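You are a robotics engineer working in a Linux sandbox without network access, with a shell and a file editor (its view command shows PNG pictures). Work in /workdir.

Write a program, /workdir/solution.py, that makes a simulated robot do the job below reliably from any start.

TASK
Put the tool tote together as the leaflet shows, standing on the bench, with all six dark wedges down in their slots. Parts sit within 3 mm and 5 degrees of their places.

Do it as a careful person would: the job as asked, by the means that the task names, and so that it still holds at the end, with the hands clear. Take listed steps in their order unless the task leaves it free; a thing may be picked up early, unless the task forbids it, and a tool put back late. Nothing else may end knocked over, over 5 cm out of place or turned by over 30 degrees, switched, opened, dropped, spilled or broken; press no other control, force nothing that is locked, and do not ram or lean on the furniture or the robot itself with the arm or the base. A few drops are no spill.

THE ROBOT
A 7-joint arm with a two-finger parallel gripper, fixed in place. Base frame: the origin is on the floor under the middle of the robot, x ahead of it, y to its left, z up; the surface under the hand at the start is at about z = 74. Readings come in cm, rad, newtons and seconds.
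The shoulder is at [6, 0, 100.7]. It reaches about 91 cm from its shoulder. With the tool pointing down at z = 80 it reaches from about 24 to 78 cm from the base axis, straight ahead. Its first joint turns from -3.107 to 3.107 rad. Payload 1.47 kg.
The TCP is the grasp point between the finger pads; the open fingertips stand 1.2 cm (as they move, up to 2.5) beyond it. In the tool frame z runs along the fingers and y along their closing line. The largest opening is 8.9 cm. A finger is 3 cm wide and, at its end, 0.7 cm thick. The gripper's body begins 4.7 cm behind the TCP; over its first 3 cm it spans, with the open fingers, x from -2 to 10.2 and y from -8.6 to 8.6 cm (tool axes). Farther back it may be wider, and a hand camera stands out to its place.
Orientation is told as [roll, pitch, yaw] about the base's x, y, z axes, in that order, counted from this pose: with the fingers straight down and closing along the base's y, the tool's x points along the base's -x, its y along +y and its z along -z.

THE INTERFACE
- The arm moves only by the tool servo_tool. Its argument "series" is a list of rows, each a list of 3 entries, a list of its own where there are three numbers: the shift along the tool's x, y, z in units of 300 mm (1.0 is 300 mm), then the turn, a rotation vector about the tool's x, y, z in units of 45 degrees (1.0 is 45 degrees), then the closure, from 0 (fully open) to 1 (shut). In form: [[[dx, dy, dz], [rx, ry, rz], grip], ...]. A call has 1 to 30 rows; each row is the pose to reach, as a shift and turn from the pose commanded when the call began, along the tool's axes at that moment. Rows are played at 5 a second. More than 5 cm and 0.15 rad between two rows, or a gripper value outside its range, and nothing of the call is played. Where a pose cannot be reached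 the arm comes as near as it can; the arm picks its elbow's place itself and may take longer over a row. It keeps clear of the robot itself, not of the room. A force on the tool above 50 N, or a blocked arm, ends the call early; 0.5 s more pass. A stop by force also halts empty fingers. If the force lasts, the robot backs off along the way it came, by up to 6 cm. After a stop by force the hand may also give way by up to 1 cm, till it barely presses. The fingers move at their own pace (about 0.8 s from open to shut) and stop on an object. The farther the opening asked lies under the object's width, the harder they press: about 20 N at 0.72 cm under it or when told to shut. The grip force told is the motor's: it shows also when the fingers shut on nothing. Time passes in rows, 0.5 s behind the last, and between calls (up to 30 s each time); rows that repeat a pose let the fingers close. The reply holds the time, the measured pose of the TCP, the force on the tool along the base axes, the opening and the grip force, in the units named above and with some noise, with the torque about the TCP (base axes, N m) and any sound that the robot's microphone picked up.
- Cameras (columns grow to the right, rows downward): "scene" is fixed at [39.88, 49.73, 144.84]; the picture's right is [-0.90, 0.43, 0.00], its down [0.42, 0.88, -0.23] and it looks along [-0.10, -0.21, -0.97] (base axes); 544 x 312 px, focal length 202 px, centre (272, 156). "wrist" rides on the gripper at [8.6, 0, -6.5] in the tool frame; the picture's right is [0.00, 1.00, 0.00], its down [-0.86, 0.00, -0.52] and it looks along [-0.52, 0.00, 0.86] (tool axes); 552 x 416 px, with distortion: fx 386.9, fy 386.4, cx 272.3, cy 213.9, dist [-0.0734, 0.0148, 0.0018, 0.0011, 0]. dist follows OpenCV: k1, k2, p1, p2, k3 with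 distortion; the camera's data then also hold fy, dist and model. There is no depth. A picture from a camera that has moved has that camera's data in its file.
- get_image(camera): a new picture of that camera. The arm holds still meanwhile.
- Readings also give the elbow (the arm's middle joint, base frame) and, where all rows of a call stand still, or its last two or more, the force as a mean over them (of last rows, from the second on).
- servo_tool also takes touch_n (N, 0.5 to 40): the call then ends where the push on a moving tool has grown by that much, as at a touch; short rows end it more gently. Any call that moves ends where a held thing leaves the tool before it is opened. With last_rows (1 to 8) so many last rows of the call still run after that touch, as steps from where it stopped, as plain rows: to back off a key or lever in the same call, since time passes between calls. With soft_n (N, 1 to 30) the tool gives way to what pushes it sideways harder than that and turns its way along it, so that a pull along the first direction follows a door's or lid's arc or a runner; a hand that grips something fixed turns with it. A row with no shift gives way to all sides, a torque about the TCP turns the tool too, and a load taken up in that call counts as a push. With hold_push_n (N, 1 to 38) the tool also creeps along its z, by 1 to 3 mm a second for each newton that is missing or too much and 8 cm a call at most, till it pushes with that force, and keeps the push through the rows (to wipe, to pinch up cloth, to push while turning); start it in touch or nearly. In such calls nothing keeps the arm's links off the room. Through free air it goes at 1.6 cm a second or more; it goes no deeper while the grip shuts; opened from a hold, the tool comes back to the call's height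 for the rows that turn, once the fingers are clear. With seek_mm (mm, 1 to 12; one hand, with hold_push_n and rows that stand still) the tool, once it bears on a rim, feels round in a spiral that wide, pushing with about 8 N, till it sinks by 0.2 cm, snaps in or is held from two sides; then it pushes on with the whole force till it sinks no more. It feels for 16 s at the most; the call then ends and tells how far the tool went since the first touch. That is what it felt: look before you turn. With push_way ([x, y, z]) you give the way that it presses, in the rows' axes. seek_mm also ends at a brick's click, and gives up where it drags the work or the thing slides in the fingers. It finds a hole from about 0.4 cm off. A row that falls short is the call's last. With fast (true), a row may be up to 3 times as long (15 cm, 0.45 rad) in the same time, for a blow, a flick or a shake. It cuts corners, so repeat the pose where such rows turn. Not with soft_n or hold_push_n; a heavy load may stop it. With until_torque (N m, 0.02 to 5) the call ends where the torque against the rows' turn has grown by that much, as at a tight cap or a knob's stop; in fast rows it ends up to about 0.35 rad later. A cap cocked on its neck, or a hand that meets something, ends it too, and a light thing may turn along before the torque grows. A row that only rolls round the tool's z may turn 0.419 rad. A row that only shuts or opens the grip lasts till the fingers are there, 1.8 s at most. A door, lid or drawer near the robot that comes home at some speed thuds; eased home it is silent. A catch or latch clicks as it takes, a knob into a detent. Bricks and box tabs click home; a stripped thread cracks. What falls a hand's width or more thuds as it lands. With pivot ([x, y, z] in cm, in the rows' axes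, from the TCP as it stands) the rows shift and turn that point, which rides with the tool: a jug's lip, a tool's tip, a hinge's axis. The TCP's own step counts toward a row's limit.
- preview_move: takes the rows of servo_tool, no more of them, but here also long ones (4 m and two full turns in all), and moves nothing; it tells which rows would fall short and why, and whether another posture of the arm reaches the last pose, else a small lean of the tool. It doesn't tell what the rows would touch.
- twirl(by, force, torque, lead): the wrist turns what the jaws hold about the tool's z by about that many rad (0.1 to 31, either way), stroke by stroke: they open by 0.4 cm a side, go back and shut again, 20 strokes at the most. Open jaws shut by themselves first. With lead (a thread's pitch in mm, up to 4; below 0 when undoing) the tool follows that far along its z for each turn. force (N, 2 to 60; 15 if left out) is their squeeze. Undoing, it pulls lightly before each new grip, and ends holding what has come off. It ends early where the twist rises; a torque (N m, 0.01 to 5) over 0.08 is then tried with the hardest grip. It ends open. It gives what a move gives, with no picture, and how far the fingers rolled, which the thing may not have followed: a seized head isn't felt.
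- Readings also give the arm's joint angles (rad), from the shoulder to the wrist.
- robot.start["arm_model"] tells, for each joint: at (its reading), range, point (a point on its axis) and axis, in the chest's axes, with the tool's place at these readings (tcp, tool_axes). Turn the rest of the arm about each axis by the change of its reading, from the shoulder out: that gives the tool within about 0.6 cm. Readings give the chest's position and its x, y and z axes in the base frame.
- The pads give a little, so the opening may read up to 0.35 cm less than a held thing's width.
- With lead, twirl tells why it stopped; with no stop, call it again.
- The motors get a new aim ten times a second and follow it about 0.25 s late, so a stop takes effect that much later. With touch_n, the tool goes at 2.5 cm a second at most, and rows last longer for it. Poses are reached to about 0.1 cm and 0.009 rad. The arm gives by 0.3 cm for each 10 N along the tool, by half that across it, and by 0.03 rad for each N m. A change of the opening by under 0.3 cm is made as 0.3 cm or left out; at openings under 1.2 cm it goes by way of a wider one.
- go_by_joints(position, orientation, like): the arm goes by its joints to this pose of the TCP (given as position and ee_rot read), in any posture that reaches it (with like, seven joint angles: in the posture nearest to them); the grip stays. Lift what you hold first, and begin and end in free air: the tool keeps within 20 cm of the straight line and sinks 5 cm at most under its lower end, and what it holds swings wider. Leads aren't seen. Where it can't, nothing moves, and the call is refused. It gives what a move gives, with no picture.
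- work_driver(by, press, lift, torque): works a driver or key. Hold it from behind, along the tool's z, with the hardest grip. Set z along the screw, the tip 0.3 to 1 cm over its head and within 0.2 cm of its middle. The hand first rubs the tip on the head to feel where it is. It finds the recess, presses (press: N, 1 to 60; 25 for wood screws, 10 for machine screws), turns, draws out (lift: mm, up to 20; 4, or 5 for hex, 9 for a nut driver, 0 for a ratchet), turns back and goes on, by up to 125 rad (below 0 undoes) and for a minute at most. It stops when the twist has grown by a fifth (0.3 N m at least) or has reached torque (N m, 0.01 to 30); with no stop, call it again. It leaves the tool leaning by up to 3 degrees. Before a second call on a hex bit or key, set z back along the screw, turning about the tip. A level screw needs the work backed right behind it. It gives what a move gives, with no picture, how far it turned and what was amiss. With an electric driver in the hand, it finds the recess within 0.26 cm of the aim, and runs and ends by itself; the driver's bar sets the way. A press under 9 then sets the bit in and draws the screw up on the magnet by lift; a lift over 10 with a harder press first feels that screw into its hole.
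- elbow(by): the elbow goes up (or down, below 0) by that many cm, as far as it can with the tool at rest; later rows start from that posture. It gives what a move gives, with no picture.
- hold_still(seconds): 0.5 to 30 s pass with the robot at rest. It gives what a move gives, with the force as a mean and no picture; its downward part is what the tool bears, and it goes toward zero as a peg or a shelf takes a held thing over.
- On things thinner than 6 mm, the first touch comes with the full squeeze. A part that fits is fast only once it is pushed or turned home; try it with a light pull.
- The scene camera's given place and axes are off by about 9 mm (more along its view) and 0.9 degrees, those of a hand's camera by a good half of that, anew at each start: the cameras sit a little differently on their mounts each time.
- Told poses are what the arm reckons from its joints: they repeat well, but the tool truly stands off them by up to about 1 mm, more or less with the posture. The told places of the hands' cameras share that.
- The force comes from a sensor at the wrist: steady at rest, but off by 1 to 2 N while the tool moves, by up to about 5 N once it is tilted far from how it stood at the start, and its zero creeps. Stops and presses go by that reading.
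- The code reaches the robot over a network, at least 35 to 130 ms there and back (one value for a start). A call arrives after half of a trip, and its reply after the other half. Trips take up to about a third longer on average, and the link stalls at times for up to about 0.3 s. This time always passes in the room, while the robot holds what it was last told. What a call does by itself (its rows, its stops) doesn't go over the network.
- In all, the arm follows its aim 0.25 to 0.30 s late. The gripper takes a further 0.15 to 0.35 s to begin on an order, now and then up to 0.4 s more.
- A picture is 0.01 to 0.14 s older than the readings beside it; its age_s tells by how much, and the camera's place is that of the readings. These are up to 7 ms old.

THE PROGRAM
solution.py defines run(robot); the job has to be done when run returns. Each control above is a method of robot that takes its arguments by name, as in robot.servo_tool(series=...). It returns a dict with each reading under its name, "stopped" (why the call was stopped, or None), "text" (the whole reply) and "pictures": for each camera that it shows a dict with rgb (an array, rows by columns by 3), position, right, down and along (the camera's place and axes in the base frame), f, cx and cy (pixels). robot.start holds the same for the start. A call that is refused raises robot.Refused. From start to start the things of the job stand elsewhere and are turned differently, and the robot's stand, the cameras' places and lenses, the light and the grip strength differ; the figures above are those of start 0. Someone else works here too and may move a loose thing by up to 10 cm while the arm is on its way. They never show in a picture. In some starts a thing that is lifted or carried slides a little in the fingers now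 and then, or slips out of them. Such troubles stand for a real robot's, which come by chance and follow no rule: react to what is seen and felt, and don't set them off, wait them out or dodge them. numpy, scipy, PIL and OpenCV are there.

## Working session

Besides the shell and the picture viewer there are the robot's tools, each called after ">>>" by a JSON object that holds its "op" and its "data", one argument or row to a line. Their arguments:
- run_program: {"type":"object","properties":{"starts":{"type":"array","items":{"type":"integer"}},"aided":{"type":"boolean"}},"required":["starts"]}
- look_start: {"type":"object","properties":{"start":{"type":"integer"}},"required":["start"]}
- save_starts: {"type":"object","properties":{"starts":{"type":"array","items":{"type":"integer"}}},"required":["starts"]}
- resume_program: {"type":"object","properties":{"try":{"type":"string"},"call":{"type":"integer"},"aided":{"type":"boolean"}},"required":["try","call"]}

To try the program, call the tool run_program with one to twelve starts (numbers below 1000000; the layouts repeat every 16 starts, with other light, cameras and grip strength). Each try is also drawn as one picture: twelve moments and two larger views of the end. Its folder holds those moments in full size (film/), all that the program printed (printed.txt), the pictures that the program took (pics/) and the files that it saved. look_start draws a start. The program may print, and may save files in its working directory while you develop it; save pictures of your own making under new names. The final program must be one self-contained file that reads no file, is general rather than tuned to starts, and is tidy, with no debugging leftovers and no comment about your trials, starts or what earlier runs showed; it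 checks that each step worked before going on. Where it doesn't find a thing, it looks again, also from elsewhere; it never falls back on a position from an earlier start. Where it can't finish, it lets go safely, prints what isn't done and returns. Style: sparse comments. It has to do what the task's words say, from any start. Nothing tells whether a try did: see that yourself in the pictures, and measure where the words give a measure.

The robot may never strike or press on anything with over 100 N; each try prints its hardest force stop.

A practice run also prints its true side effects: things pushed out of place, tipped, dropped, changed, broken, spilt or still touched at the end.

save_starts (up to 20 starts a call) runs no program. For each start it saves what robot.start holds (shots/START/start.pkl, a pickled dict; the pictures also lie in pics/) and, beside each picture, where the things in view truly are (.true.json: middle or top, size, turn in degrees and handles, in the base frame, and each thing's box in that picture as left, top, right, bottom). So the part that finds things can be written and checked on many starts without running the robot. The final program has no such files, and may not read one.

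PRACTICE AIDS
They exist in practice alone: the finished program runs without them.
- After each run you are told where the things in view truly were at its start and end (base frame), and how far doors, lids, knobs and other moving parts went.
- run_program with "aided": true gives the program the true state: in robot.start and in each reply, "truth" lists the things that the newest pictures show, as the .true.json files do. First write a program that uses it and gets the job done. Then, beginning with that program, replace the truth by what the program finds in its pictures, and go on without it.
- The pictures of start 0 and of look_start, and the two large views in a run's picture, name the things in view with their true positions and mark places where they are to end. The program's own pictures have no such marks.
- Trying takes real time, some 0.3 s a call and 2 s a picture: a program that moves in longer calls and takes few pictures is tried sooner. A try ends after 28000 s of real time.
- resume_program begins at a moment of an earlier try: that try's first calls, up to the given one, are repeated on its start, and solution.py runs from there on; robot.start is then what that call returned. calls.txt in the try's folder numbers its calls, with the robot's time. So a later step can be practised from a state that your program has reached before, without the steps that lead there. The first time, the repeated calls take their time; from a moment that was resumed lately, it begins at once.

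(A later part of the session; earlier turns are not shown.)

View /workdir/runs/046_start324/film.png

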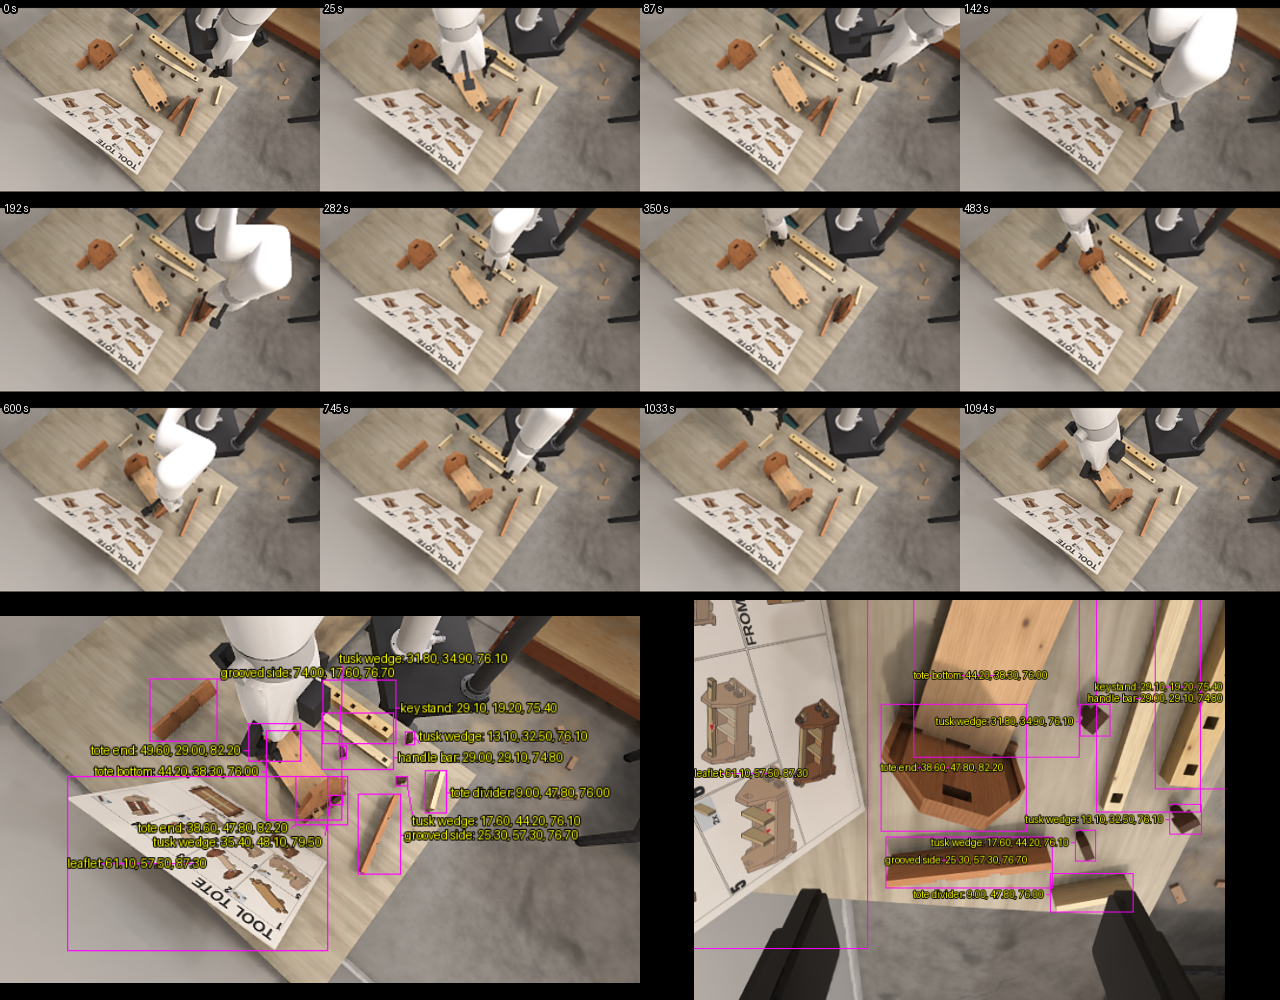

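```bash
cd /workdir; cat src/50_plan.py
```

```text
# ---------------------------------------------------------------- planning

HOVER, SPARE = 6.0, 1.4
FIXTURES = (STAND, LEAFLET)


class Seat:
    """Where a part belongs in the bottom's frame, and the straight way in.

    way points back out. gates are the depths still to go at which the part has to enter something.
    leads are the points of the part that enter first; each follows a host, the seat of another part.
    short is the depth at which the fingers let go: a wedge drops the last bit, the bar is pushed.
    A board goes into its grooves heel first, with its toe higher by rise.
    """

    def __init__(self, step, shape, T, way, aside, start, gates, leads, hosts=()):
        self.step, self.shape, self.T, self.way, self.aside, self.start = step, shape, T, way, aside, start
        self.gates, self.leads, self.hosts = gates, np.array(leads, float), hosts
        self.steepest = {WEDGE: 0.7, END: 0.3}.get(shape, 0.05)
        self.short = {WEDGE: 0.7, HANDLE: 2.6}.get(shape, 0.0)
        self.rise = {SIDE: 1.0, DIVIDER: 0.6}.get(shape, 0.0)
        self.thing, self.misses, self.stance = None, 0, np.eye(4)
        if self.rise:
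            heel, toe = self.leads
            along = unit(toe - heel)
            self.stance = shift(0.15 * along) @ spin_about(heel, self.rise / norm(toe - heel) * np.cross(along, Z))


def leaflet_steps():
    signs = (1, -1)

    def place(x, y, z, quarters):
        return shift(x, y, z) @ spin(quarters * QUARTER * Z)

    ends = [Seat(0, END, place(10.7 * s, 0, 0, s + 1), s * X, Z, 5.8, [4.0], [(0.7, 2.6 * t, 3.3) for t in signs])
            for s in signs]
    wedges = [Seat(1, WEDGE, place(12.085 * s, 2.6 * t, 1.8, s - 1), Z, s * X, 3.0, [2.2], [(0, 0, 0)])
              for s in signs for t in signs]
    sides = [Seat(2, SIDE, place(0, 5.6 * t, 2.6, t + 1), Z, t * Y, 11.0, [9.85],
                  [(-10.45 * s * t, 0, 0) for s in signs], ends) for t in signs]
    dividers = [Seat(3, DIVIDER, place(3.4 * s, 0, 4, s), Z, -s * X, 4.9, [4.0],
                     [(5.35 * s * t, 0, 0) for t in signs], sides) for s in signs]
    handle = Seat(4, HANDLE, shift(0, 0, 13.4), X, Z, 26.4, [25.4, 4.0], [(10.7 * s, 0, 0.8) for s in signs], ends)
    keys = [Seat(5, WEDGE, place(12.085 * s, 0, 12.8, s - 1), Z, s * X, 4.2, [2.2], [(0, 0, 0)], [handle])
            for s in signs]
    return [ends, wedges, sides, dividers, [handle], keys]


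def distance_between(a, b):
    return a.shape.gap(b.shape, inv(a.T) @ b.T, 15)


def tilts(poses):
    return np.arccos(np.clip(-poses[..., 2, 2], -1, 1))


def usable(poses, widths, level, steepest=1.1):
    """Which tool poses are steep enough and clear of the bench."""
    good, widths = tilts(poses) < steepest, np.broadcast_to(widths, len(poses))
    for width in np.unique(widths):
        points = np.concatenate([solid.hull for opening in (width, width + SPARE) for solid in hand(opening)])
        some = good & (widths == width)
        good[some] = (poses[some, 2, :3] @ points.T).min(1) + poses[some, 2, 3] > level + 0.17
    return good


@functools.lru_cache(None)
def clear_grips(step):
    """Which grips leave room between the hand and the parts that are in place by this step."""
    steps = leaflet_steps()
    seat = steps[step][0]
    parts = [Thing(BOTTOM, np.eye(4))] + [other for seats in steps[:step + 1] for other in seats if other is not seat]
    grasps = grasps_of(seat.shape)
    clear = tilts(seat.T @ grasps.G) < seat.steepest
    for i in np.nonzero(clear & (seat.shape is not HANDLE))[0]:
        home, width = shift(seat.short * seat.way) @ seat.T @ grasps.G[i], grasps.width[i]
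        stages = [(home, width), (home, width + SPARE), (home @ shift(0, 0, -3), width + SPARE),
                  (shift((seat.start - seat.short) * seat.way) @ home, width)]
        clear[i] = all(hand_gap(part.shape, inv(T) @ part.T, opening, 0.3) > 0.2
                       for T, opening in stages for part in parts)
    return clear


def working_poses():
    """The farthest poses of the hand round the tote, in the bottom's frame."""
    poses = [shift(15.4, y, 12) @ spin(0.26 * Y) for y in (2.6, -2.6)] + [shift(13.5, 0, 24), shift(19, 0, 16.5)]
    return np.array([spin((turn + np.pi) * Z) @ T @ spin(np.pi * Z) @ DOWN for turn in (0, np.pi) for T in poses])


class Plan:
    """Take the thing, seen as `twin`, at `grip` in its frame; hold it by G; bring it to `goal`."""

    def __init__(self, thing, twin, G, width, goal, cost, blockers, skew=np.eye(4)):
        self.thing, self.twin, self.G, self.width, self.goal = thing, twin, G, width, goal
        self.cost, self.blockers, self.grip = cost + 1.5 * len(blockers), blockers, G @ skew


class Planner(Lookout):
    def __init__(self, robot):
        super().__init__(robot)
        self.steps, self.site, self.skyline, self.bumps = leaflet_steps(), None, None, []

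    def loose(self, shape=None):
        return [thing for thing in self.things if thing not in self.tote()
                and thing.shape not in FIXTURES and shape in (None, thing.shape)]

    def open_seats(self, shape=None):
        """The empty seats of the first step that has any."""
        steps = ([seat for seat in step if not seat.thing and shape in (None, seat.shape)] for step in self.steps)
        return next(filter(None, steps), [])

    def tote_to_be(self):
        site = self.bottom.T if self.site is None else self.site
        return [Thing(BOTTOM, site)] + [Thing(seat.shape, site @ seat.T) for step in self.steps[:3] for seat in step]

    def place_of(self, seat, left=0.0):
        """The seat's pose as its hosts really stand, with a depth left to go."""
        T = self.bottom.T @ seat.T
        if seat.hosts and all(host.thing for host in seat.hosts):
            drawn = carry(T, seat.leads)
            real = np.array([carry(host.thing.T @ inv(host.T) @ seat.T, lead)
                             for host, lead in zip(seat.hosts, seat.leads)])
            turn = np.cross(unit(drawn[-1] - drawn[0]), unit(real[-1] - real[0]))
            T = shift(real.mean(0)) @ spin(turn) @ shift(-drawn.mean(0)) @ T
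        return T @ shift(left * seat.way @ seat.T[:3, :3])

    def way_out(self, seat):
        return self.bottom.T[:3, :3] @ seat.way

    def approach(self, seat):
        """Where a part waits before it goes in."""
        aside = self.bottom.T[:3, :3] @ seat.aside * {WEDGE: 1.6, END: 2.2}.get(seat.shape, 0.5)
        return shift(aside) @ self.place_of(seat, seat.start)

    def depth_left(self, seat, T):
        mark = seat.leads.mean(0) if seat.shape is END else seat.shape.middle
        return (carry(inv(self.place_of(seat)) @ T, mark) - mark) @ (seat.way @ seat.T[:3, :3])

    def astray(self, seat, T):
        """How far the leads of a part at T are off their way."""
        on_way = self.place_of(seat, self.depth_left(seat, T))
        return min(norm(carry(T @ twin, seat.leads) - carry(on_way, seat.leads)).max() for twin in seat.shape.twins)

    def in_holes(self, seat, T):
        """For each end, whether a bar at T is in its hole."""
        holes = carry(inv(T) @ self.place_of(seat), seat.leads) - HANDLE.middle
        return (np.abs(holes) < (14.6, 0.8, 0.8)).all(1)

    def engaged(self, seat, T):
        """Whether a part at T has entered the seat, if only by a little."""
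        if seat.shape is HANDLE:
            return self.in_holes(seat, T).any()
        return -4 < self.depth_left(seat, T) < seat.gates[0] - 0.1 and self.astray(seat, T) < 0.5

    def workable(self, poses, widths, steepest=1.1, backs=(HOVER, 0)):
        """Which tool poses are usable and within reach, as is the way back from them."""
        good = usable(poses, widths, self.level, steepest)
        good &= self.beyond_fence(poses[:, :3, 3] - 55 * poses[:, :3, 2]) < 4  # the elbow swings the way the hand leans
        for back in backs:
            if good.any():
                q, reached = self.arm.solve(poses[good] @ shift(0, 0, -back))
                links = self.arm.links(q)
                clear = (links[..., 2] > np.maximum(self.skyline(links), self.level + 9)).all(1)
                good[good] = reached & (clear | (tilts(poses[good]) < 0.35))
        return good

    def hindrances(self, poses, width, fixed):
        """The loose things in the way of the open hand at these poses, or None if a fixed thing is."""
        found, fixtures = set(), [thing for thing in self.things if thing.shape in FIXTURES]
        for T in poses:
            def near(things, gap):
                return {t for t in things if hand_gap(t.shape, inv(T) @ t.T, width + SPARE, 0.5) < gap}

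            if (self.beyond_fence(carry(T, hand(width + SPARE)[1].hull)).max() > 10
                    or near(fixed, 0.15) or near(fixtures, 0.45)):
                return None
            found |= near(set(self.loose()) - set(fixed), 0.45)
        return found

    def in_the_way_of(self, thing, grip, width, fixed):
        """The same for the way to a grip on a thing, and for the closing fingers.

        A grip at which they have met something twice is not tried again.
        """
        bumps = sum(norm((T - grip)[:3, 3]) < 2 and np.abs(np.diag(inv(T) @ grip)).min() > 0.94 for T in self.bumps)
        pinched = {other for other in self.things
                   if other is not thing and hand(width)[0].gap(other.shape, inv(grip) @ other.T, 0.3) < -0.1}
        if bumps < 2 and pinched <= set(self.loose()) - set(fixed):
            found = self.hindrances([grip @ shift(0, 0, -back) for back in (0, 2, 4, HOVER)], width, fixed)
            return None if found is None else found | pinched

    def burden(self, thing):
        """The loose things that lie or lean on this one."""
        return {other for other in self.loose() if other.middle[2] > thing.middle[2] + 0.2
                and abs(other.T[2, 2]) < 0.999 and thing.shape.gap(other.shape, inv(thing.T) @ other.T, 0.3) < 0.2}

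    def swept(self, shape, poses, gap=0.8):
        """The things other than the tote that a part would meet at these poses."""
        return {thing for thing in self.things if thing not in self.tote()
                and any(shape.gap(thing.shape, inv(T) @ thing.T, gap + 0.1) < gap for T in poses)}

    def grip_costs(self, shape, T):
        """Steep, broad grips over the middle are the best."""
        grasps = grasps_of(shape)
        poses = T @ grasps.G
        lever = norm((poses[:, :3, 3] + 1.5 * poses[:, :3, 2] - carry(T, shape.middle))[:, :2])
        hard_to_see = 0.9 * np.abs(grasps.G[:, 0, 1]) if shape is WEDGE else 0
        variety = self.unrest * self.dice.random(len(poses))  # so that a plan that fails is not made again and again
        return tilts(poses) + 0.12 * lever - 0.7 * np.log(grasps.area) + hard_to_see + variety

    def stroke_from(self, seat, tool):
        """How far the fingers can carry the bar from here before they come up to an end."""
        along = (tool[..., :3, 3] - self.place_of(seat)[:3, 3]) @ self.way_out(seat)
        return along - np.where(along > 11, 13.45, -7.95)

    def strokes(self, seat, left, homes):
        """For each grip on the bar, the depth that is left at the end of its stroke."""
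        way = self.way_out(seat)
        along = (homes[:, :3, 3] - self.place_of(seat)[:3, 3]) @ way
        until = np.maximum(seat.short, left - self.stroke_from(seat, shift(left * way) @ homes))
        sees_tip = (homes[:, :3, 0] @ way < -0.9) & (np.abs(along + 7.5) < 0.8)
        for gate in seat.gates:
            if left > gate - 0.3:
                until = np.where(sees_tip, until, np.maximum(until, gate + 0.6))
        return until

    def seat_grips(self, seat, left):
        """The grips that suit the seat, best first: index, cost and the depth that they leave."""
        grasps, place = grasps_of(seat.shape), self.place_of(seat)
        homes, way = place @ grasps.G, self.way_out(seat)
        until = self.strokes(seat, left, homes) if seat.shape is HANDLE else np.full(len(homes), seat.short)
        good = clear_grips(seat.step) & ((until == seat.short) | (until < min(left, seat.gates[0]) - 2))
        for depth, backs in (np.full(len(homes), left), (1.5, 0)), (until, (HOVER, 0)):
            poses = homes[good]
            poses[:, :3, 3] += np.outer(depth[good], way)
            good[good] = self.workable(poses, grasps.width[good], backs=backs)
        costs = self.grip_costs(seat.shape, place) + until
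        if seat.shape is HANDLE:
            costs -= homes[:, :3, 0] @ way  # better with the tote in view
        return sorted(((i, costs[i], until[i]) for i in np.nonzero(good)[0]), key=lambda row: row[1])

    def plan_fitting(self, seat, things, left):
        """The best way to bring one of these things to the seat, or None."""
        grasps, rows = grasps_of(seat.shape), self.seat_grips(seat, left)
        swept = self.swept(seat.shape, [self.place_of(seat, depth) for depth in np.linspace(0, left + 0.6, 12)])
        if not rows or (seat.shape is HANDLE and swept - set(self.loose())):
            return None
        index, swept, options = np.array([row[0] for row in rows]), swept & set(self.loose()), []
        homes = self.place_of(seat) @ grasps.G[index]
        fixed = [part for part in self.tote() if seat.shape is HANDLE or (part.seat and part.seat.step > seat.step)]

        @functools.lru_cache(None)
        def at_seat(i, until):
            poses = [self.place_of(seat, depth) @ grasps.G[i] for depth in np.linspace(until, left, 4)]
            return self.hindrances(poses + [poses[0] @ shift(0, 0, -back) for back in (2, 4)], grasps.width[i], fixed)

        for thing, twin in itertools.product(things, seat.shape.twins):
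            poses = thing.T @ twin @ grasps.G[index]
            far = 0.015 * norm(thing.middle - self.place_of(seat)[:3, 3])
            if left == seat.start or norm(rotvec(inv(self.place_of(seat)) @ thing.T @ twin)) < 1:
                for k in np.nonzero(self.workable(poses, grasps.width[index], 0.8))[0]:
                    cost = rows[k][1] + tilts(poses[k]) + far + 0.15 * self.arm.swing(poses[k], homes[k])
                    options.append((cost, k, thing, twin))
        best = None
        for cost, k, thing, twin in sorted(options, key=lambda option: option[0]):
            if best and cost > best.cost - 0.2:
                break
            i, _, until = rows[k]
            G, width, there = grasps.G[i], grasps.width[i], at_seat(i, until)
            if there is None:
                continue
            here = self.in_the_way_of(thing, thing.T @ twin @ G, width, [thing, *self.tote()])
            if here is not None:
                plan = Plan(thing, twin, G, width, until, cost, (here | there | swept | self.burden(thing)) - {thing})
                best = plan if best is None or plan.cost < best.cost else best
        return best

    def stays_at_hand(self, thing):
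        """Whether the thing can still be taken by a good grip when the tote is built."""
        grasps, twins, fixed = grasps_of(thing.shape), thing.shape.twins, self.tote_to_be()
        grips = np.argsort(self.grip_costs(thing.shape, thing.T))[:16]
        poses = np.concatenate([thing.T @ twin @ grasps.G[grips] for twin in twins])
        widths = np.tile(grasps.width[grips], len(twins))
        return any(self.in_the_way_of(thing, poses[k], widths[k] + 1, fixed) is not None
                   for k in np.nonzero(self.workable(poses, widths))[0])

    def free_spots(self, thing, rest):
        """Poses on the bench with room round them, clear of the work on the tote, and their costs."""
        reach, shape = 19 if self.open_seats(END) else 15, thing.shape
        taken = [other.corners for other in self.things if other is not thing]
        taken.append(carry(self.tote_to_be()[0].T, box(-reach, reach, -7.5, 7.5, 0, 0)))
        bench = Chart.covered([self.outline])
        room = Chart(np.minimum(Chart.distances(Chart.covered(taken)).values, 3 * Chart.distances(1 - bench).values))
        grid = Chart.SPOTS[::3, ::3][bench[::3, ::3] > 0]
        awkward = np.maximum(0, np.abs(norm(grid - self.arm.shoulder[:2]) - 48) - 12)
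        far = 0.02 * norm(grid - thing.middle[:2]) + 0.01 * norm(grid - self.bottom.middle[:2])
        far += sum(3 * (norm(grid - stop) < 6) for stop in thing.stops)
        skin, rows = np.r_[shape.hull, carry(inv(rest), underside(carry(rest, shape.skin), 1.2))], []
        for turn in np.linspace(0, 2 * np.pi, 24 if shape.radius > 8 else 12, endpoint=False):
            T = shift(0, 0, self.level) @ spin(turn * Z) @ self.square @ rest
            least = room(grid[:, None] + carry(T, skin)[:, :2]).min(1)
            costs = far + 0.1 * awkward + 0.5 * np.maximum(0, 5 - least) + self.unrest * self.dice.random(len(grid))
            costs[least < 1.5] = np.inf
            for _ in range(12):
                k = costs.argmin()
                rows += [(shift(*grid[k], 0) @ T, costs[k])] if costs[k] < np.inf else []
                costs[norm(grid - grid[k]) < 7] = np.inf
        return np.array([T for T, _ in rows]).reshape(-1, 4, 4), np.array([cost for _, cost in rows])

    def resting_places(self, thing, rests, steepest, margin):
        """The free places for a thing: their poses, the cost of going on from each, and of each grip there.

        A thing that has fallen over may need several moves, with a new grip for each, to reach its seat.
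        """
        shape, grasps, tables = thing.shape, grasps_of(thing.shape), []
        relief = self.relief([other for other in self.things if other is not thing] + self.tote_to_be(), margin)
        for rest in rests:
            spots, costs = self.free_spots(thing, rest)
            for twin in shape.twins if len(spots) else ():
                grips = np.nonzero(usable(rest @ twin @ grasps.G, grasps.width, -0.02, steepest))[0]
                _, samples, family = np.unique(grasps.family[grips], return_index=True, return_inverse=True)
                good = np.zeros((len(spots), len(samples)), bool)
                for k, i in enumerate(grips[samples]):
                    skin = hand_skin(grasps.width[i] + SPARE)
                    skin = underside(carry(rest @ twin @ grasps.G[i], np.r_[skin, skin - HOVER * Z]), 1.3)
                    skin = carry(inv(rest), skin) @ spots[:, :3, :3].transpose(0, 2, 1) + spots[:, None, :3, 3]
                    good[:, k] = (skin[..., 2] > relief(skin)).all(1)
                at, by = np.nonzero(good)
                tried = grips[samples[by]]
                good[at, by] = self.workable(spots[at] @ twin @ grasps.G[tried], grasps.width[tried])
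                table = np.where(good[:, family], self.grip_costs(shape, rest @ twin)[grips] + 2, np.inf)
                tables.append((rest, spots @ twin, costs, grips, table.astype(np.float32)))
        to_seat = np.full(len(grasps.G), 30.0)
        for i, cost, _ in (row for seat in self.open_seats(shape) for row in self.seat_grips(seat, seat.start)):
            to_seat[i] = min(to_seat[i], cost + 2)
        to_seat[tilts(grasps.G) > 0.75] = np.inf
        for _ in range(4):
            onward = [np.min([(table + to_seat[grips]).min(1, initial=99) for other, _, _, grips, table in tables
                              if other is rest], 0) + costs for rest, _, costs, _, _ in tables]
            for (_, _, _, grips, table), ahead in zip(tables, onward):
                to_seat[grips] = np.minimum(to_seat[grips], (table + ahead[:, None]).min(0))
        return [(spots, ahead, grips, table) for (_, spots, _, grips, table), ahead in zip(tables, onward)]

    def best_spot(self, thing, G, width, spots, costs):
        """The cheapest of these spots at which the thing can be set down by this grip, and its cost; or None."""
        order = np.argsort(costs)[:min(30, (costs < 99).sum())]
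        for k in order[self.workable(spots[order] @ G, width)]:
            if self.in_the_way_of(thing, spots[k] @ G, width, self.tote()) in (set(), {thing}):
                return spots[k], costs[k]

    def plan_moving(self, thing, staying):
        """The best way to set a thing down elsewhere, on its way to a seat, while some others stay; or None."""
        shape, grasps, best = thing.shape, grasps_of(thing.shape), None
        for rests, steepest, margin in (shape.rests[:1], 0.3, 1.5), (shape.rests, 1.1, 1.0), (shape.rests, 1.1, 0.5):
            if steepest < 1 and abs(thing.T[2, 2]) < 0.97:
                continue
            places, ahead = self.resting_places(thing, rests, steepest, margin), np.full(len(grasps.G), np.inf)
            for _, onward, grips, table in places:
                ahead[grips] = np.minimum(ahead[grips], (table + onward[:, None]).min(0))
            costs, tried = ahead + self.grip_costs(shape, thing.T), collections.Counter()
            for angle in 0, 0.2, -0.2, 0.4, -0.4:
                skew, index = spin_about(1.5 * Z, angle * X), np.argsort(costs)[:(costs < 99).sum()]
                for i in index[self.workable(thing.T @ grasps.G[index] @ skew, grasps.width[index])]:
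                    G, width, penalty = grasps.G[i], grasps.width[i], 8 * abs(angle)
                    tried[angle, grasps.family[i]] += 1
                    if (best and costs[i] + penalty > best.cost - 0.3) or tried[angle, grasps.family[i]] > 8:
                        continue
                    here = self.in_the_way_of(thing, thing.T @ G @ skew, width, [thing, *staying, *self.tote()])
                    offers = ((spots, onward + table[:, grips == i].min(1, initial=99))
                              for spots, onward, grips, table in places)
                    there = here is not None and self.best_spot(thing, G, width, *map(np.concatenate, zip(*offers)))
                    if there:
                        plan = Plan(thing, np.eye(4), G, width, there[0], costs[i] - ahead[i] + there[1] + penalty,
                                    here | self.burden(thing), skew)
                        best = plan if best is None or plan.cost < best.cost else best
            if best and best.cost < 34:
                break
        return best

    def spot_for_held(self):
        """A free pose on the bench for what is held, with the grip as it is, or None."""
        thing, G, below = self.held, inv(self.hold), levelled(self.held.T, self.level)
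        if (thing.T[2, 2] > 0.99 and Chart(Chart.covered([self.outline]))(below[:3, 3])
                and all(thing.shape.gap(other.shape, inv(below) @ other.T, 0.6) > 0.5
                        for other in self.things if other is not thing)
                and self.best_spot(thing, G, self.width, below[None], np.zeros(1))):
            return below
        for rest, twin in itertools.product(thing.shape.rests, thing.shape.twins):
            if tilts(rest @ twin @ G) < 1.1:
                spots, costs = self.free_spots(thing, rest @ twin)
                found = self.best_spot(thing, G, self.width, spots,
                                       costs + [0.2 * self.arm.swing(self.arm.T, T @ G) for T in spots])
                if found:
                    return found[0]

    def clearing_steps(self, thing):
        """Steps over the bench that do not bring a thing closer to others; those into the open come first."""
        def gaps(step):
            moved = [Thing(thing.shape, shift(k * step) @ thing.T) for k in (0, 0.2, 0.4, 0.7, 1)]
            return [min(5, *(distance_between(a, b) for b in self.things if b is not thing)) for a in moved]

        inside, rows = Chart.distances(1 - Chart.covered([self.outline])), []
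        for step in (5 * carry(spin(turn * Z), X) for turn in np.arange(16) * np.pi / 8):
            room, margin = gaps(step), min(5, inside(thing.middle + step))
            if min(room) > room[0] - 0.3 and margin > 0:
                rows.append((sum(room) + margin + 3 * self.unrest * self.dice.random(), step))
        return [step for _, step in sorted(rows, key=lambda row: -row[0])]

    def plan_drawing(self, thing):
        """A way to pinch a thing that is hemmed in and to draw it out, or None."""
        if all(distance_between(thing, other) > 4 for other in self.things if other is not thing):
            return None
        grasps, steps, fixed = grasps_of(thing.shape, True), self.clearing_steps(thing), [thing, *self.tote()]
        poses = thing.T @ grasps.G
        order = np.argsort(tilts(poses) - 0.7 * np.log(grasps.area) + self.unrest * self.dice.random(len(poses)))
        for i in order[self.workable(poses[order], grasps.width[order])]:
            width = grasps.width[i]
            for step in steps if self.in_the_way_of(thing, poses[i], width, fixed) == set() else ():
                path = np.array([shift(k * step) @ poses[i] for k in (0.2, 0.5, 1)])
                if self.workable(path, width).all() and self.hindrances(path, width, self.tote()) in (set(), {thing}):
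                    return Plan(thing, np.eye(4), grasps.G[i], width, shift(step) @ thing.T, 0, set())

    def plan_dragging(self, thing):
        """Two tool poses between which the shut fingertips can drag a thing out by its top, or None."""
        shape, fingers, others = thing.shape, hand(0)[0], [other for other in self.things if other is not thing]

        def top(offset):
            plumb = thing.middle + offset + np.outer(np.arange(10, -1, -0.05), Z)
            return plumb[shape.inside(carry(inv(thing.T), plumb))][:1]

        for step in self.clearing_steps(thing):
            spots = np.concatenate([top(k * step) for k in (0, -0.08, 0.2)])
            for lean, spot, side, quarters in itertools.product((0, 0.3, 0.6), spots, (0, 0.5, -0.5, 1, -1), range(4)):
                T = spin((heading(step) + side) * Z) @ spin(lean * Y) @ spin(quarters * QUARTER * Z) @ DOWN
                tips = carry(T, fingers.hull)
                T = shift(spot - tips[tips[:, 2] < tips[:, 2].min() + 0.1].mean(0)) @ T
                if lean and fingers.gap(shape, inv(T) @ thing.T) < -0.12:
                    continue
                poses = np.array([T @ shift(0, 0, -4), T, shift(step / 2) @ T, shift(step) @ T])
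                if self.workable(poses, 0, backs=(0,)).all() and all(
                        hand_gap(other.shape, inv(P) @ other.T, 0, 0.5) > 0.3 for P in poses for other in others):
                    return poses[[1, 3]]

    def good_sites(self, sites, margin):
        """Yields those poses of the bottom at which all the work is within reach and clear of the fixtures."""
        for some in np.array_split(sites, len(sites) // 100 + 1):
            poses = some[:, None] @ working_poses()
            poses[..., :3, 3] += margin * unit((poses[..., :3, 3] - self.arm.shoulder) * [1, 1, 0])
            reached = self.arm.solve(poses)[1].reshape(len(some), 2, -1)
            for site in some[reached[..., :3].all((1, 2)) & reached[..., 3].any(1)]:
                ends = [site @ shift(left * seat.way) @ seat.T for seat in self.steps[0] for left in (0, 3, 6)]
                hands = [site @ T @ shift(0, 0, k) for T in working_poses() for k in (0, 5)]
                if (not self.swept(END, ends, 0.3 + margin) - set(self.loose())
                        and self.hindrances(hands, 2.4, []) is not None):
                    yield site

    def plan_sliding(self, hemmed=()):
        """The best way to slide the bottom to a good site, well away from the things that it hems in; or None."""
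        bottom, grasps, best = self.bottom, grasps_of(BOTTOM), None
        steps = np.arange(-13.5, 14, 1.5)
        moves = np.array(list(itertools.product(steps, steps, np.linspace(-0.6, 0.6, 13))))
        moves = moves[np.argsort(norm(moves * [1, 1, 12]))]
        sites = (bottom.T @ shift(x, y, 0) @ spin(turn * Z) for x, y, turn in moves)
        sites = np.array([T for T in sites if all(BOTTOM.gap(t.shape, inv(T) @ t.T, 5) > 4 for t in hemmed)])
        grips = sorted(np.nonzero((tilts(grasps.G) < 0.3) & (grasps.area > 2.5))[0], key=lambda i: tilts(grasps.G[i]))
        for site in itertools.islice(self.good_sites(sites, 2.0), 25):
            path, cost = line(bottom.T, site, 1.5), 0.2 * BOTTOM.apart(site, bottom.T)
            swept = self.swept(BOTTOM, path)
            for i in grips if swept <= set(self.loose()) - set(hemmed) else ():
                G, width = grasps.G[i], grasps.width[i]
                if self.workable(np.array([bottom.T, site]) @ G, width).all():
                    here = self.in_the_way_of(bottom, bottom.T @ G, width, [bottom, *hemmed])
                    there = self.hindrances([T @ G for T in path], width, hemmed)
                    if here is not None and there is not None:
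                        plan = Plan(bottom, np.eye(4), G, width, site, cost, here | there | swept)
                        best = plan if best is None or plan.cost < best.cost else best
                        break
        return best
```

```bash
cd /workdir; cat src/40_bench.py; cat src/x_base.py | head -80
```

```text
# ---------------------------------------------------------------- the bench

class Chart:
    """A figure for each spot of the ground round the robot."""
    CELL, LOW = 0.5, -130
    SPOTS = floor_grid((LOW, LOW), (-LOW, -LOW), CELL)

    def __init__(self, values):
        self.values = values

    @classmethod
    def cells(cls, points):
        return np.clip(((points[..., :2] - cls.LOW) / cls.CELL + 0.5).astype(int), 0, len(cls.SPOTS) - 1)

    @classmethod
    def covered(cls, outlines):
        image = np.zeros(cls.SPOTS.shape[:2], np.uint8)
        for points in outlines:
            cv2.fillConvexPoly(image, cv2.convexHull(cls.cells(points).astype(np.int32)), 1)
        return image

    @classmethod
    def distances(cls, covered):
        return cls(cv2.distanceTransform(1 - covered, cv2.DIST_L2, 5) * cls.CELL)

    def __call__(self, points):
        cells = self.cells(points)
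        return self.values[cells[..., 1], cells[..., 0]]


def cheapest_way(rates, places, first, last):
    """The cheapest chain of neighbouring cells in a grid, given each cell's place and its cost per cm."""
    cells, edges = np.arange(rates.size).reshape(rates.shape), []
    rates, places = rates.ravel(), places.reshape(rates.size, -1)
    for step in list(itertools.product((-1, 0, 1), repeat=3))[:13]:
        a, b = (cells[tuple(slice(max(0, k), n + min(0, k)) for k, n in zip(way, cells.shape))].ravel()
                for way in (step, np.negative(step)))
        off = places[a] - places[b]
        costs = (norm(off[:, :-1]) + np.abs(off[:, -1]) + 0.01) * (rates[a] + rates[b])
        edges.append(np.c_[costs, a, b][costs < np.inf])
    costs, a, b = np.concatenate(edges).T
    graph = coo_matrix((costs, (a.astype(int), b.astype(int))), (rates.size,) * 2)
    towards, chain = csgraph.dijkstra(graph, False, cells[last], True)[1], [cells[first]]
    while towards[chain[-1]] >= 0:
        chain.append(towards[chain[-1]])
    return [np.unravel_index(cell, cells.shape) for cell in chain] if chain[-1] == cells[last] else None


class Bench:
    """Knows what stands where, and how to get about and look without touching it."""

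    def __init__(self, robot):
        self.arm = Arm(robot)
        self.things, self.level, self.floor = [], 74.0, 0.0
        self.bottom = self.outline = self.square = self.ahead = self.visited = self.fence = None
        self.held = self.hold = self.first_hold = self.width = None
        self.dice, self.unrest = np.random.default_rng(0), 0.0  # unrest grows while things go wrong

    def of(self, shape):
        return [thing for thing in self.things if thing.shape is shape]

    def set_outline(self, points, ahead):
        """The bench reaches at least as far as these points; the key stand lies along its edge."""
        self.square = spin(heading(self.of(STAND)[0].T[:, 0]) * Z) if self.of(STAND) else np.eye(4)
        local = carry(inv(self.square), points)
        rectangle = carry(self.square, box(*np.c_[local.min(0), local.max(0)].ravel()))
        self.outline = rectangle if self.of(STAND) else points
        self.ahead, self.visited = ahead[:2], self.arm.shoulder[None, :2]
        self.widen_fence(points)

    def widen_fence(self, points):
        """The hand keeps off the rack on the right and the wall behind, by staying near where things have stood."""
        left, rays = self.ahead[::-1] * [-1, 1], unit(points - self.arm.shoulder)[:, :2]
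        k = np.arctan2(rays @ left, rays @ self.ahead).argmin()
        self.visited = np.r_[self.visited, points[:, :2], points[:, :2] + 20 * left, [points[k, :2] + 18 * rays[k]]]
        self.fence = ConvexHull(self.visited).equations

    def beyond_fence(self, points):
        return (points[..., :2] @ self.fence[:, :2].T + self.fence[:, 2]).max(-1)

    def room(self, T, opening, most=2.0, floor=0.0):
        """The least gap round the hand at T and what it holds."""
        points = carry(T, np.concatenate([solid.hull for solid in hand(opening)]))
        least = min(points[:, 2].min() - self.level - floor, 11.5 - self.beyond_fence(points).max(), most)
        if self.held:
            least = min(least, carry(T @ self.hold, self.held.shape.hull)[:, 2].min() - self.level + 0.6)
        for thing in self.things:
            if thing is not self.held:
                there = inv(T) @ thing.T
                least = min(least, hand_gap(thing.shape, there, opening, most))
                if self.held:
                    least = min(least, self.held.shape.gap(thing.shape, inv(self.hold) @ there, most))
        return least

    def relief(self, things, margin):
        """How high a point has to be to clear these things by a margin; beyond the fence no height will do."""
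        heights = np.zeros(Chart.SPOTS.shape[:2], np.float32)
        for skin in (thing.skin for thing in things):
            np.maximum.at(heights, tuple(Chart.cells(skin).T[::-1]), skin[:, 2] + margin)
        size = 2 * round(margin / Chart.CELL) + 1
        heights = cv2.dilate(heights, cv2.getStructuringElement(cv2.MORPH_ELLIPSE, (size, size)))
        return Chart(np.where(Chart.distances(Chart.covered([self.visited])).values < 10, heights, 999))

    def low_way(self, goal, opening, headway):
        """Poses that carry what is held low over the bare bench, and round things or this high over them; or None.

        The way is sought over the tool's turn, and its distance and bearing from the robot.
        """
        arm, others = self.arm, [thing for thing in self.things if thing is not self.held]
        centre, ends = arm.shoulder * [1, 1, 0], np.array([arm.T, goal])
        stages = arm.forward(np.linspace(*arm.solve(ends)[0], 120))[0]
        stages[[0, -1]] = ends
        stages = np.array([pose((spin(-heading(T[:3, 3] - centre) * Z) @ T)[:3, :3]) for T in stages])
        turned = np.cumsum([0] + [norm(rotvec(inv(A) @ B)) + 1e-6 for A, B in zip(stages, stages[1:])])
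        picked = np.searchsorted(turned, np.linspace(0, turned[-1], int(turned[-1] / 0.17) + 2))
        end_radii, end_bearings = norm((ends[:, :3, 3] - centre)[:, :2]), heading((ends[:, :3, 3] - centre).T)
        radii, levels = np.union1d(np.arange(22, 80, 2), end_radii), self.level + np.arange(3, 46, 3.0)
        bearings = np.union1d(np.arange(end_bearings.min() - 0.4, end_bearings.max() + 0.4, 0.04), end_bearings)
        turns = np.array([spin(bearing * Z) for bearing in bearings])
        spots = centre + radii[:, None, None] * turns[:, :3, 0]
        reliefs = {margin: self.relief(others, margin) for margin in (1.0, 2.5)}
        nearness = 1 - Chart.distances(Chart.covered(thing.corners for thing in others)).values / 6
        beyond = Chart.distances(Chart.covered([self.outline])).values / 4
        harm = Chart(4 * nearness.clip(0) + 10 * beyond.clip(None, 1))
        rates, places = [], []
        for stage, angle in zip(stages[picked], turned[picked]):
            thing = underside(carry(stage @ self.hold, self.held.shape.skin), 1.5)
            points = np.r_[thing, underside(carry(stage, hand_skin(round(opening, 1))), 1.5)]
            points, sag = spots[:, :, None] + points @ turns[:, :3, :3].transpose(0, 2, 1), -thing[:, 2].min()
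            at_end = np.any([(norm((spots - T[:3, 3])[..., :2]) < 5) & (abs(angle - own) < 0.1)
                             for T, own in zip(ends, turned[[0, -1]])], 0)
            carried = np.arange(points.shape[2]) < len(thing)
            z = np.where(at_end, *((relief(points) - points[..., 2] + carried * max(0, headway - margin)).max(2)
                                   for margin, relief in reliefs.items()))
            z = z.clip(self.level + 2 - points[0, 0, :, 2].min())
            reached = arm.solve([shift(centre + r * X + level * Z) @ stage for r in radii for level in levels])[1]
            reached = reached.reshape(len(radii), 1, -1)
            options = np.where(reached & (levels > z[..., None] - 1.5), levels, np.inf).min(2)
            z = np.where(options < z + 1.5, z, options)
            drop = z - sag - self.level
            rates.append(1 + 0.3 * drop + (0.01 + harm(points[:, :, carried]).max(2)) * (1 + drop / 10))
            places.append(np.dstack([np.full(z.shape, 11 * angle), spots[..., :2], z.clip(None, 999)]))
        places = np.array(places)
        first, last = zip((0, -1), np.searchsorted(radii, end_radii), np.searchsorted(bearings, end_bearings))
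        chain = cheapest_way(np.array(rates), places, first, last)
        if chain is None:
            return None
        stops, way = [shift(places[cell][1:]) @ turns[cell[2]] @ stages[picked[cell[0]]] for cell in chain], [arm.T]
        for A, B in zip([arm.T] + stops, stops + [goal]):
            top = max(A[2, 3], B[2, 3])
            for T in shift((top - A[2, 3]) * Z) @ A, shift((top - B[2, 3]) * Z) @ B, B:
                way += line(way[-1], T, 0.25, 0.02) if np.abs(T - way[-1]).max() > 0.01 else []
        way = way[::5] + [goal]
        way[1:-1] = [blend(B, blend(A, C, 0.5), 0.5) for A, B, C in zip(way, way[1:], way[2:])]
        return way[1:]

    def raised(self, T, z, opening, tight):
        """A pose about over T at this height with a clear way between the two, and its joint angles."""
        inward, rise = unit((self.arm.shoulder - T[:3, 3]) * [1, 1, 0]), max(0, z - T[2, 3])
        back = -T[:3, 2] * [1, 1, 0] * min(rise, 8) / max(0.5, -T[2, 2])
        for lean in 0, back, 5 * np.cross(Z, inward), 5 * np.cross(inward, Z):
            options = np.array([shift(k * inward + lean + rise * Z) @ T for k in (0, 1, 2, 4, 7, 11, 16, -5, -10)])
            q, reached = self.arm.solve(options)
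            top = options[reached.argmax()]
            if reached.any() and all(self.room(P, opening, 0.7) > tight for P in line(T, top, 1.5)):
                return top, q[reached.argmax()]

    def route(self, goal, opening):
        """The lowest clear way, in two parts: up and across by the joints, then down."""
        here = self.arm.T
        tight = min(self.room(here, opening), max(self.room(goal, opening), -0.1), 0.7) - 0.15
        off = goal[:3, 3] - here[:3, 3]
        if (norm(off) < 5 or norm(off[:2]) < 2) and norm(rotvec(inv(here) @ goal)) < 0.3:
            if all(self.room(T, opening, 0.7) > tight for T in line(here, goal)):
                return [], line(here, goal)
        for headway in (2.5 if self.held.shape is WEDGE else 4.0, 1.0) if self.held else ():
            way = self.low_way(goal, opening, headway)
            if way and self.arm.solve(way)[1].all() and all(self.room(T, opening, 0.7) > tight for T in way):
                down = 1 + sum(1 for _ in itertools.takewhile(lambda T: norm((T - goal)[:2, 3]) < 0.3, way[-2::-1]))
                return way[:-down], way[-down:]
        for start in self.ways_out(opening, tight):
            for z in min(here[2, 3], goal[2, 3]) + np.array([0, 1.5, 3, 5, 7, 10, 13, 16, 20, 24, 29, 35]):
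                tops = self.raised(start, z, opening, tight), self.raised(goal, z, opening, tight)
                if None in tops:
                    continue
                (A, qa), (B, qb) = tops
                across = self.arm.between(qa, qb)[1:-1] + [B]
                if all(self.room(T, opening, 1.3, self.floor) > 1.2 for T in across[::-1]):
                    out = [] if start is here else line(here, start, 0.5)
                    return out + line(start, A, 1.5) + [A] + across + [B], line(B, goal, 1.5)
        raise Trouble('no clear way')

    def ways_out(self, opening, tight):
        """Where the hand may begin to rise: where it is, or after a small step out from under something."""
        here = self.arm.T
        yield here
        steps = [size * np.r_[np.cos(turn), np.sin(turn), 0.1]
                 for size in (1.5, 4, 8) for turn in np.arange(8) * np.pi / 4]
        starts = (shift(step) @ here for step in [-4 * here[:3, 2], *steps])
        yield from itertools.islice((
            start for start in starts if self.arm.solve(start)[1][0]
            and all(self.room(T, opening, 0.7) > tight for T in line(here, start, 0.5))
            and self.raised(start, self.level + 24, opening, tight)), 2)

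    def go(self, poses, opening=None, **options):
        """Follows the poses, minding that what is held stays in the fingers."""
        done = self.arm.follow(poses, opening, **options)
        if self.held:
            self.held.T = self.arm.T @ self.hold
            if not done:
                self.arm.force()
            if self.arm.opening < self.width - 0.55:
                thing, self.held = self.held, None
                thing.T = self.arm.measured @ self.hold
                thing.T, thing.lost = shift((self.level - thing.corners[:, 2].min()) * Z) @ thing.T, True
                self.arm.move(shift(3 * Z) @ self.arm.T, touch_n=8)
                raise Trouble(f'the {thing.shape.name} slipped out')
        return done

    def travel(self, goal, opening=None, descend=True):
        arm = self.arm
        if not self.held and abs(arm.joints[2]) > 0.35 and self.room(arm.T, arm.opening, 4) > 3.5:
            with contextlib.suppress(arm.robot.Refused):
                arm.by_joints(arm.T)
        across, down = self.route(goal, max(arm.opening, opening or 0))
        if self.floor:
            across, down = across + down, []
        here = arm.T
        lift = list(itertools.takewhile(lambda T: norm((T - here)[:3, 3]) < 3, across)) if self.held else []
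        if not self.go(lift, touch_n=10):
            self.go(line(arm.T, here, 0.5))
            raise Trouble(f'the {self.held.shape.name} is caught')
        if not self.go(across[len(lift):], opening) or not self.go(down if descend else [], opening, touch_n=12):
            self.go(line(arm.T, shift(2 * Z) @ arm.T))
            raise Trouble('stopped on the way')
        if norm((arm.measured - arm.T)[:3, 3]) > 0.2:
            arm.T = arm.measured

    def rise(self, z):
        """Goes about straight up to this height, if the way is clear."""
        T, opening = self.arm.T, self.arm.opening
        raised = self.raised(T, z, opening, min(self.room(T, opening), 0.7) - 0.15)
        if raised:
            self.go(line(T, raised[0], 1.5), touch_n=12)

    def viewpoint(self, target, distance, azimuth, slant=0.55):
        """A free tool pose from which the camera looks at the target, about as asked."""
        asked = np.array(list(itertools.product(np.arange(-7, 9) * np.pi / 8, (0.1, 0.32, 0.55, 0.8), (1, 1.2, 1.5))))
        asked = asked[np.argsort(np.abs(asked[:, 0]) + 2 * np.abs(asked[:, 1] - slant) + 2 * asked[:, 2])]
        poses = np.array([shift(target) @ spin((azimuth + turn) * Z) @ DOWN @ spin((tilt - 0.544) * -Y)
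                          @ pose(CAMERA[:3, :3]) @ shift(0, 0, -distance * far) @ inv(CAMERA)
                          for turn, tilt, far in asked])
        for T in poses[self.arm.solve(poses)[1]]:
            eye = (T @ CAMERA)[:3, 3]
            spots = target + np.outer(np.linspace(0.2, 1, 40), eye - target)
            if self.room(T, FULL, 2, self.floor) > 1.5 and all(
                    t.lost or t is self.held or t.shape.distance(carry(inv(t.T), spots)).min() > 0.3
                    for t in self.things):
                return T

    def view(self, target, distance, azimuth, slant=0.55):
        T = self.viewpoint(np.asarray(target, float), distance, azimuth, slant)
        if T is None:
            return []
        self.travel(T, FULL)
        return [self.arm.picture()]
import numpy as np, cv2, pickle
from scipy.spatial.transform import Rotation as Rot
DOWN=np.diag([-1.,1.,-1.])
def rz(a): return Rot.from_euler('z',a).as_matrix()
def unit(v): v=np.asarray(v,float); return v/np.linalg.norm(v)
class Arm:
    def __init__(s,robot):
        s.r=robot; s.last=robot.start; s.p,s.R=s.meas(); s.g=0.0; s.n=0
    def meas(s):
        return np.array(s.last['position'],float), Rot.from_euler('xyz',s.last['ee_rot']).as_matrix()@DOWN
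    def move(s,p,R=None,g=None,step=4.0,astep=0.13,**kw):
        p=np.asarray(p,float); R=s.R if R is None else R; g=s.g if g is None else g
        while True:
            d=s.R.T@(p-s.p); w=Rot.from_matrix(s.R.T@R).as_rotvec()
            n=max(1,int(np.ceil(max(np.linalg.norm(d)/step,np.linalg.norm(w)/astep))))
            m=min(n,28)
            rows=[[list(d*k/n/30),list(w*k/n/(np.pi/4)),g] for k in range(1,m+1)]
            if m==n: rows+= [rows[-1]]*2
            s.last=s.r.servo_tool(series=rows,**kw); s.g=g
            s.p=s.p+s.R@d*m/n; s.R=s.R@Rot.from_rotvec(w*m/n).as_matrix()
            pm,Rm=s.meas()
            if s.last['stopped'] or np.linalg.norm(pm-s.p)>0.6:
                print('SHORT',s.last['text']); s.p,s.R=pm,Rm; return False
            if m==n: return True
    def shot(s,name,cam='wrist'):
        o=s.r.get_image(camera=cam); pic=o['pictures'][cam]
        pickle.dump({k:v for k,v in o.items()},open(f'{name}.pkl','wb'))
        return pic
CAMP=np.array([8.6,0,-6.5]); CAMR=np.array([[0,1,0],[-0.8555,0,-0.5179],[-0.5179,0,0.8555]]).T
def view(cpos,target,az=None):
    a=unit(np.array(target,float)-cpos)
    h=a if az is None else np.array([np.cos(az),np.sin(az),0])
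    r=unit(np.cross([0,0,1],h)); r=unit(r-a*(r@a)); d=np.cross(a,r)
    R=Rot.from_matrix(np.c_[r,d,a]@CAMR.T).as_matrix()
    return np.array(cpos)-R@CAMP,R
class Kin:
    def __init__(s,start):
        m=start['arm_model']; s.q0=np.array(m['at']); s.lim=np.array(m['range'])
        C=np.array(start['chest axes']).T; o=np.array(start['chest position'])
        s.pt=np.array(m['point'])@C.T+o; ax=np.array(m['axis'])@C.T; s.ax=ax/np.linalg.norm(ax,axis=1)[:,None]
        s.tcp=C@np.array(m['tcp'])+o; s.R0=Rot.from_matrix(C@np.array(m['tool_axes']).T).as_matrix()
    def fk(s,q):
        R=np.eye(3); t=np.zeros(3); P=[];A=[]
        for i in range(7):
            P.append(R@s.pt[i]+t); A.append(R@s.ax[i])
            Q=cv2.Rodrigues(s.ax[i]*(q[i]-s.q0[i]))[0]
            t=t+R@(s.pt[i]-Q@s.pt[i]); R=R@Q
        return R@s.tcp+t,R@s.R0,np.array(P),np.array(A)
    def ik(s,p,R,q=None):
        if q is None:
            az=np.arctan2(p[1],p[0]-6); yaw=np.arctan2(-R[1,0],-R[0,0])
            q=np.array([az,0.3,0,1.3,0,1.0,(az-yaw+2*np.pi)%(2*np.pi)-np.pi])
        q=np.array(q,float)
        for it in range(60):
            t,Rt,P,A=s.fk(q); e=np.r_[p-t,30*cv2.Rodrigues(R@Rt.T)[0].ravel()]
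            if np.linalg.norm(e)<0.01: break
            J=np.vstack([np.cross(A,t-P).T,30*A.T]); J[:,2]*=0.2
            d=J.T@np.linalg.solve(J@J.T+np.eye(6),e); d[2]*=0.2
            q=np.clip(q+d*min(1,0.4/np.abs(d).max()),s.lim[:,0]+0.03,s.lim[:,1]-0.03)
        return q,np.linalg.norm(e)
def jump(A,K,p,R):
    q,e=K.ik(p,R)
    if e>0.1: print('no ik',np.round(p,1),q.round(2),e); return False
    try: A.last=A.r.go_by_joints(position=list(p),orientation=list(Rot.from_matrix(R@DOWN).as_euler('xyz')),like=list(q))
    except A.r.Refused as ex: print('refused',ex); return False
    A.p,A.R=A.meas(); print('jump',q.round(2),A.last['joint angles'],A.last['stopped'],A.last['clock']); return True
def go(A,K,p,R):
    q,e=K.ik(p,R)
    if e>0.1: print('no ik',np.round(p,1),q.round(2),e); return False
    q0=np.array(A.last['joint angles'])
    n=int(np.abs(q-q0).max()/0.8)+1
    for k in range(1,n+1):
        pp,RR,_,_=K.fk(q0+(q-q0)*k/n); A.move(pp,RR)
    print('go',q.round(2),A.last['joint angles']); return True
```

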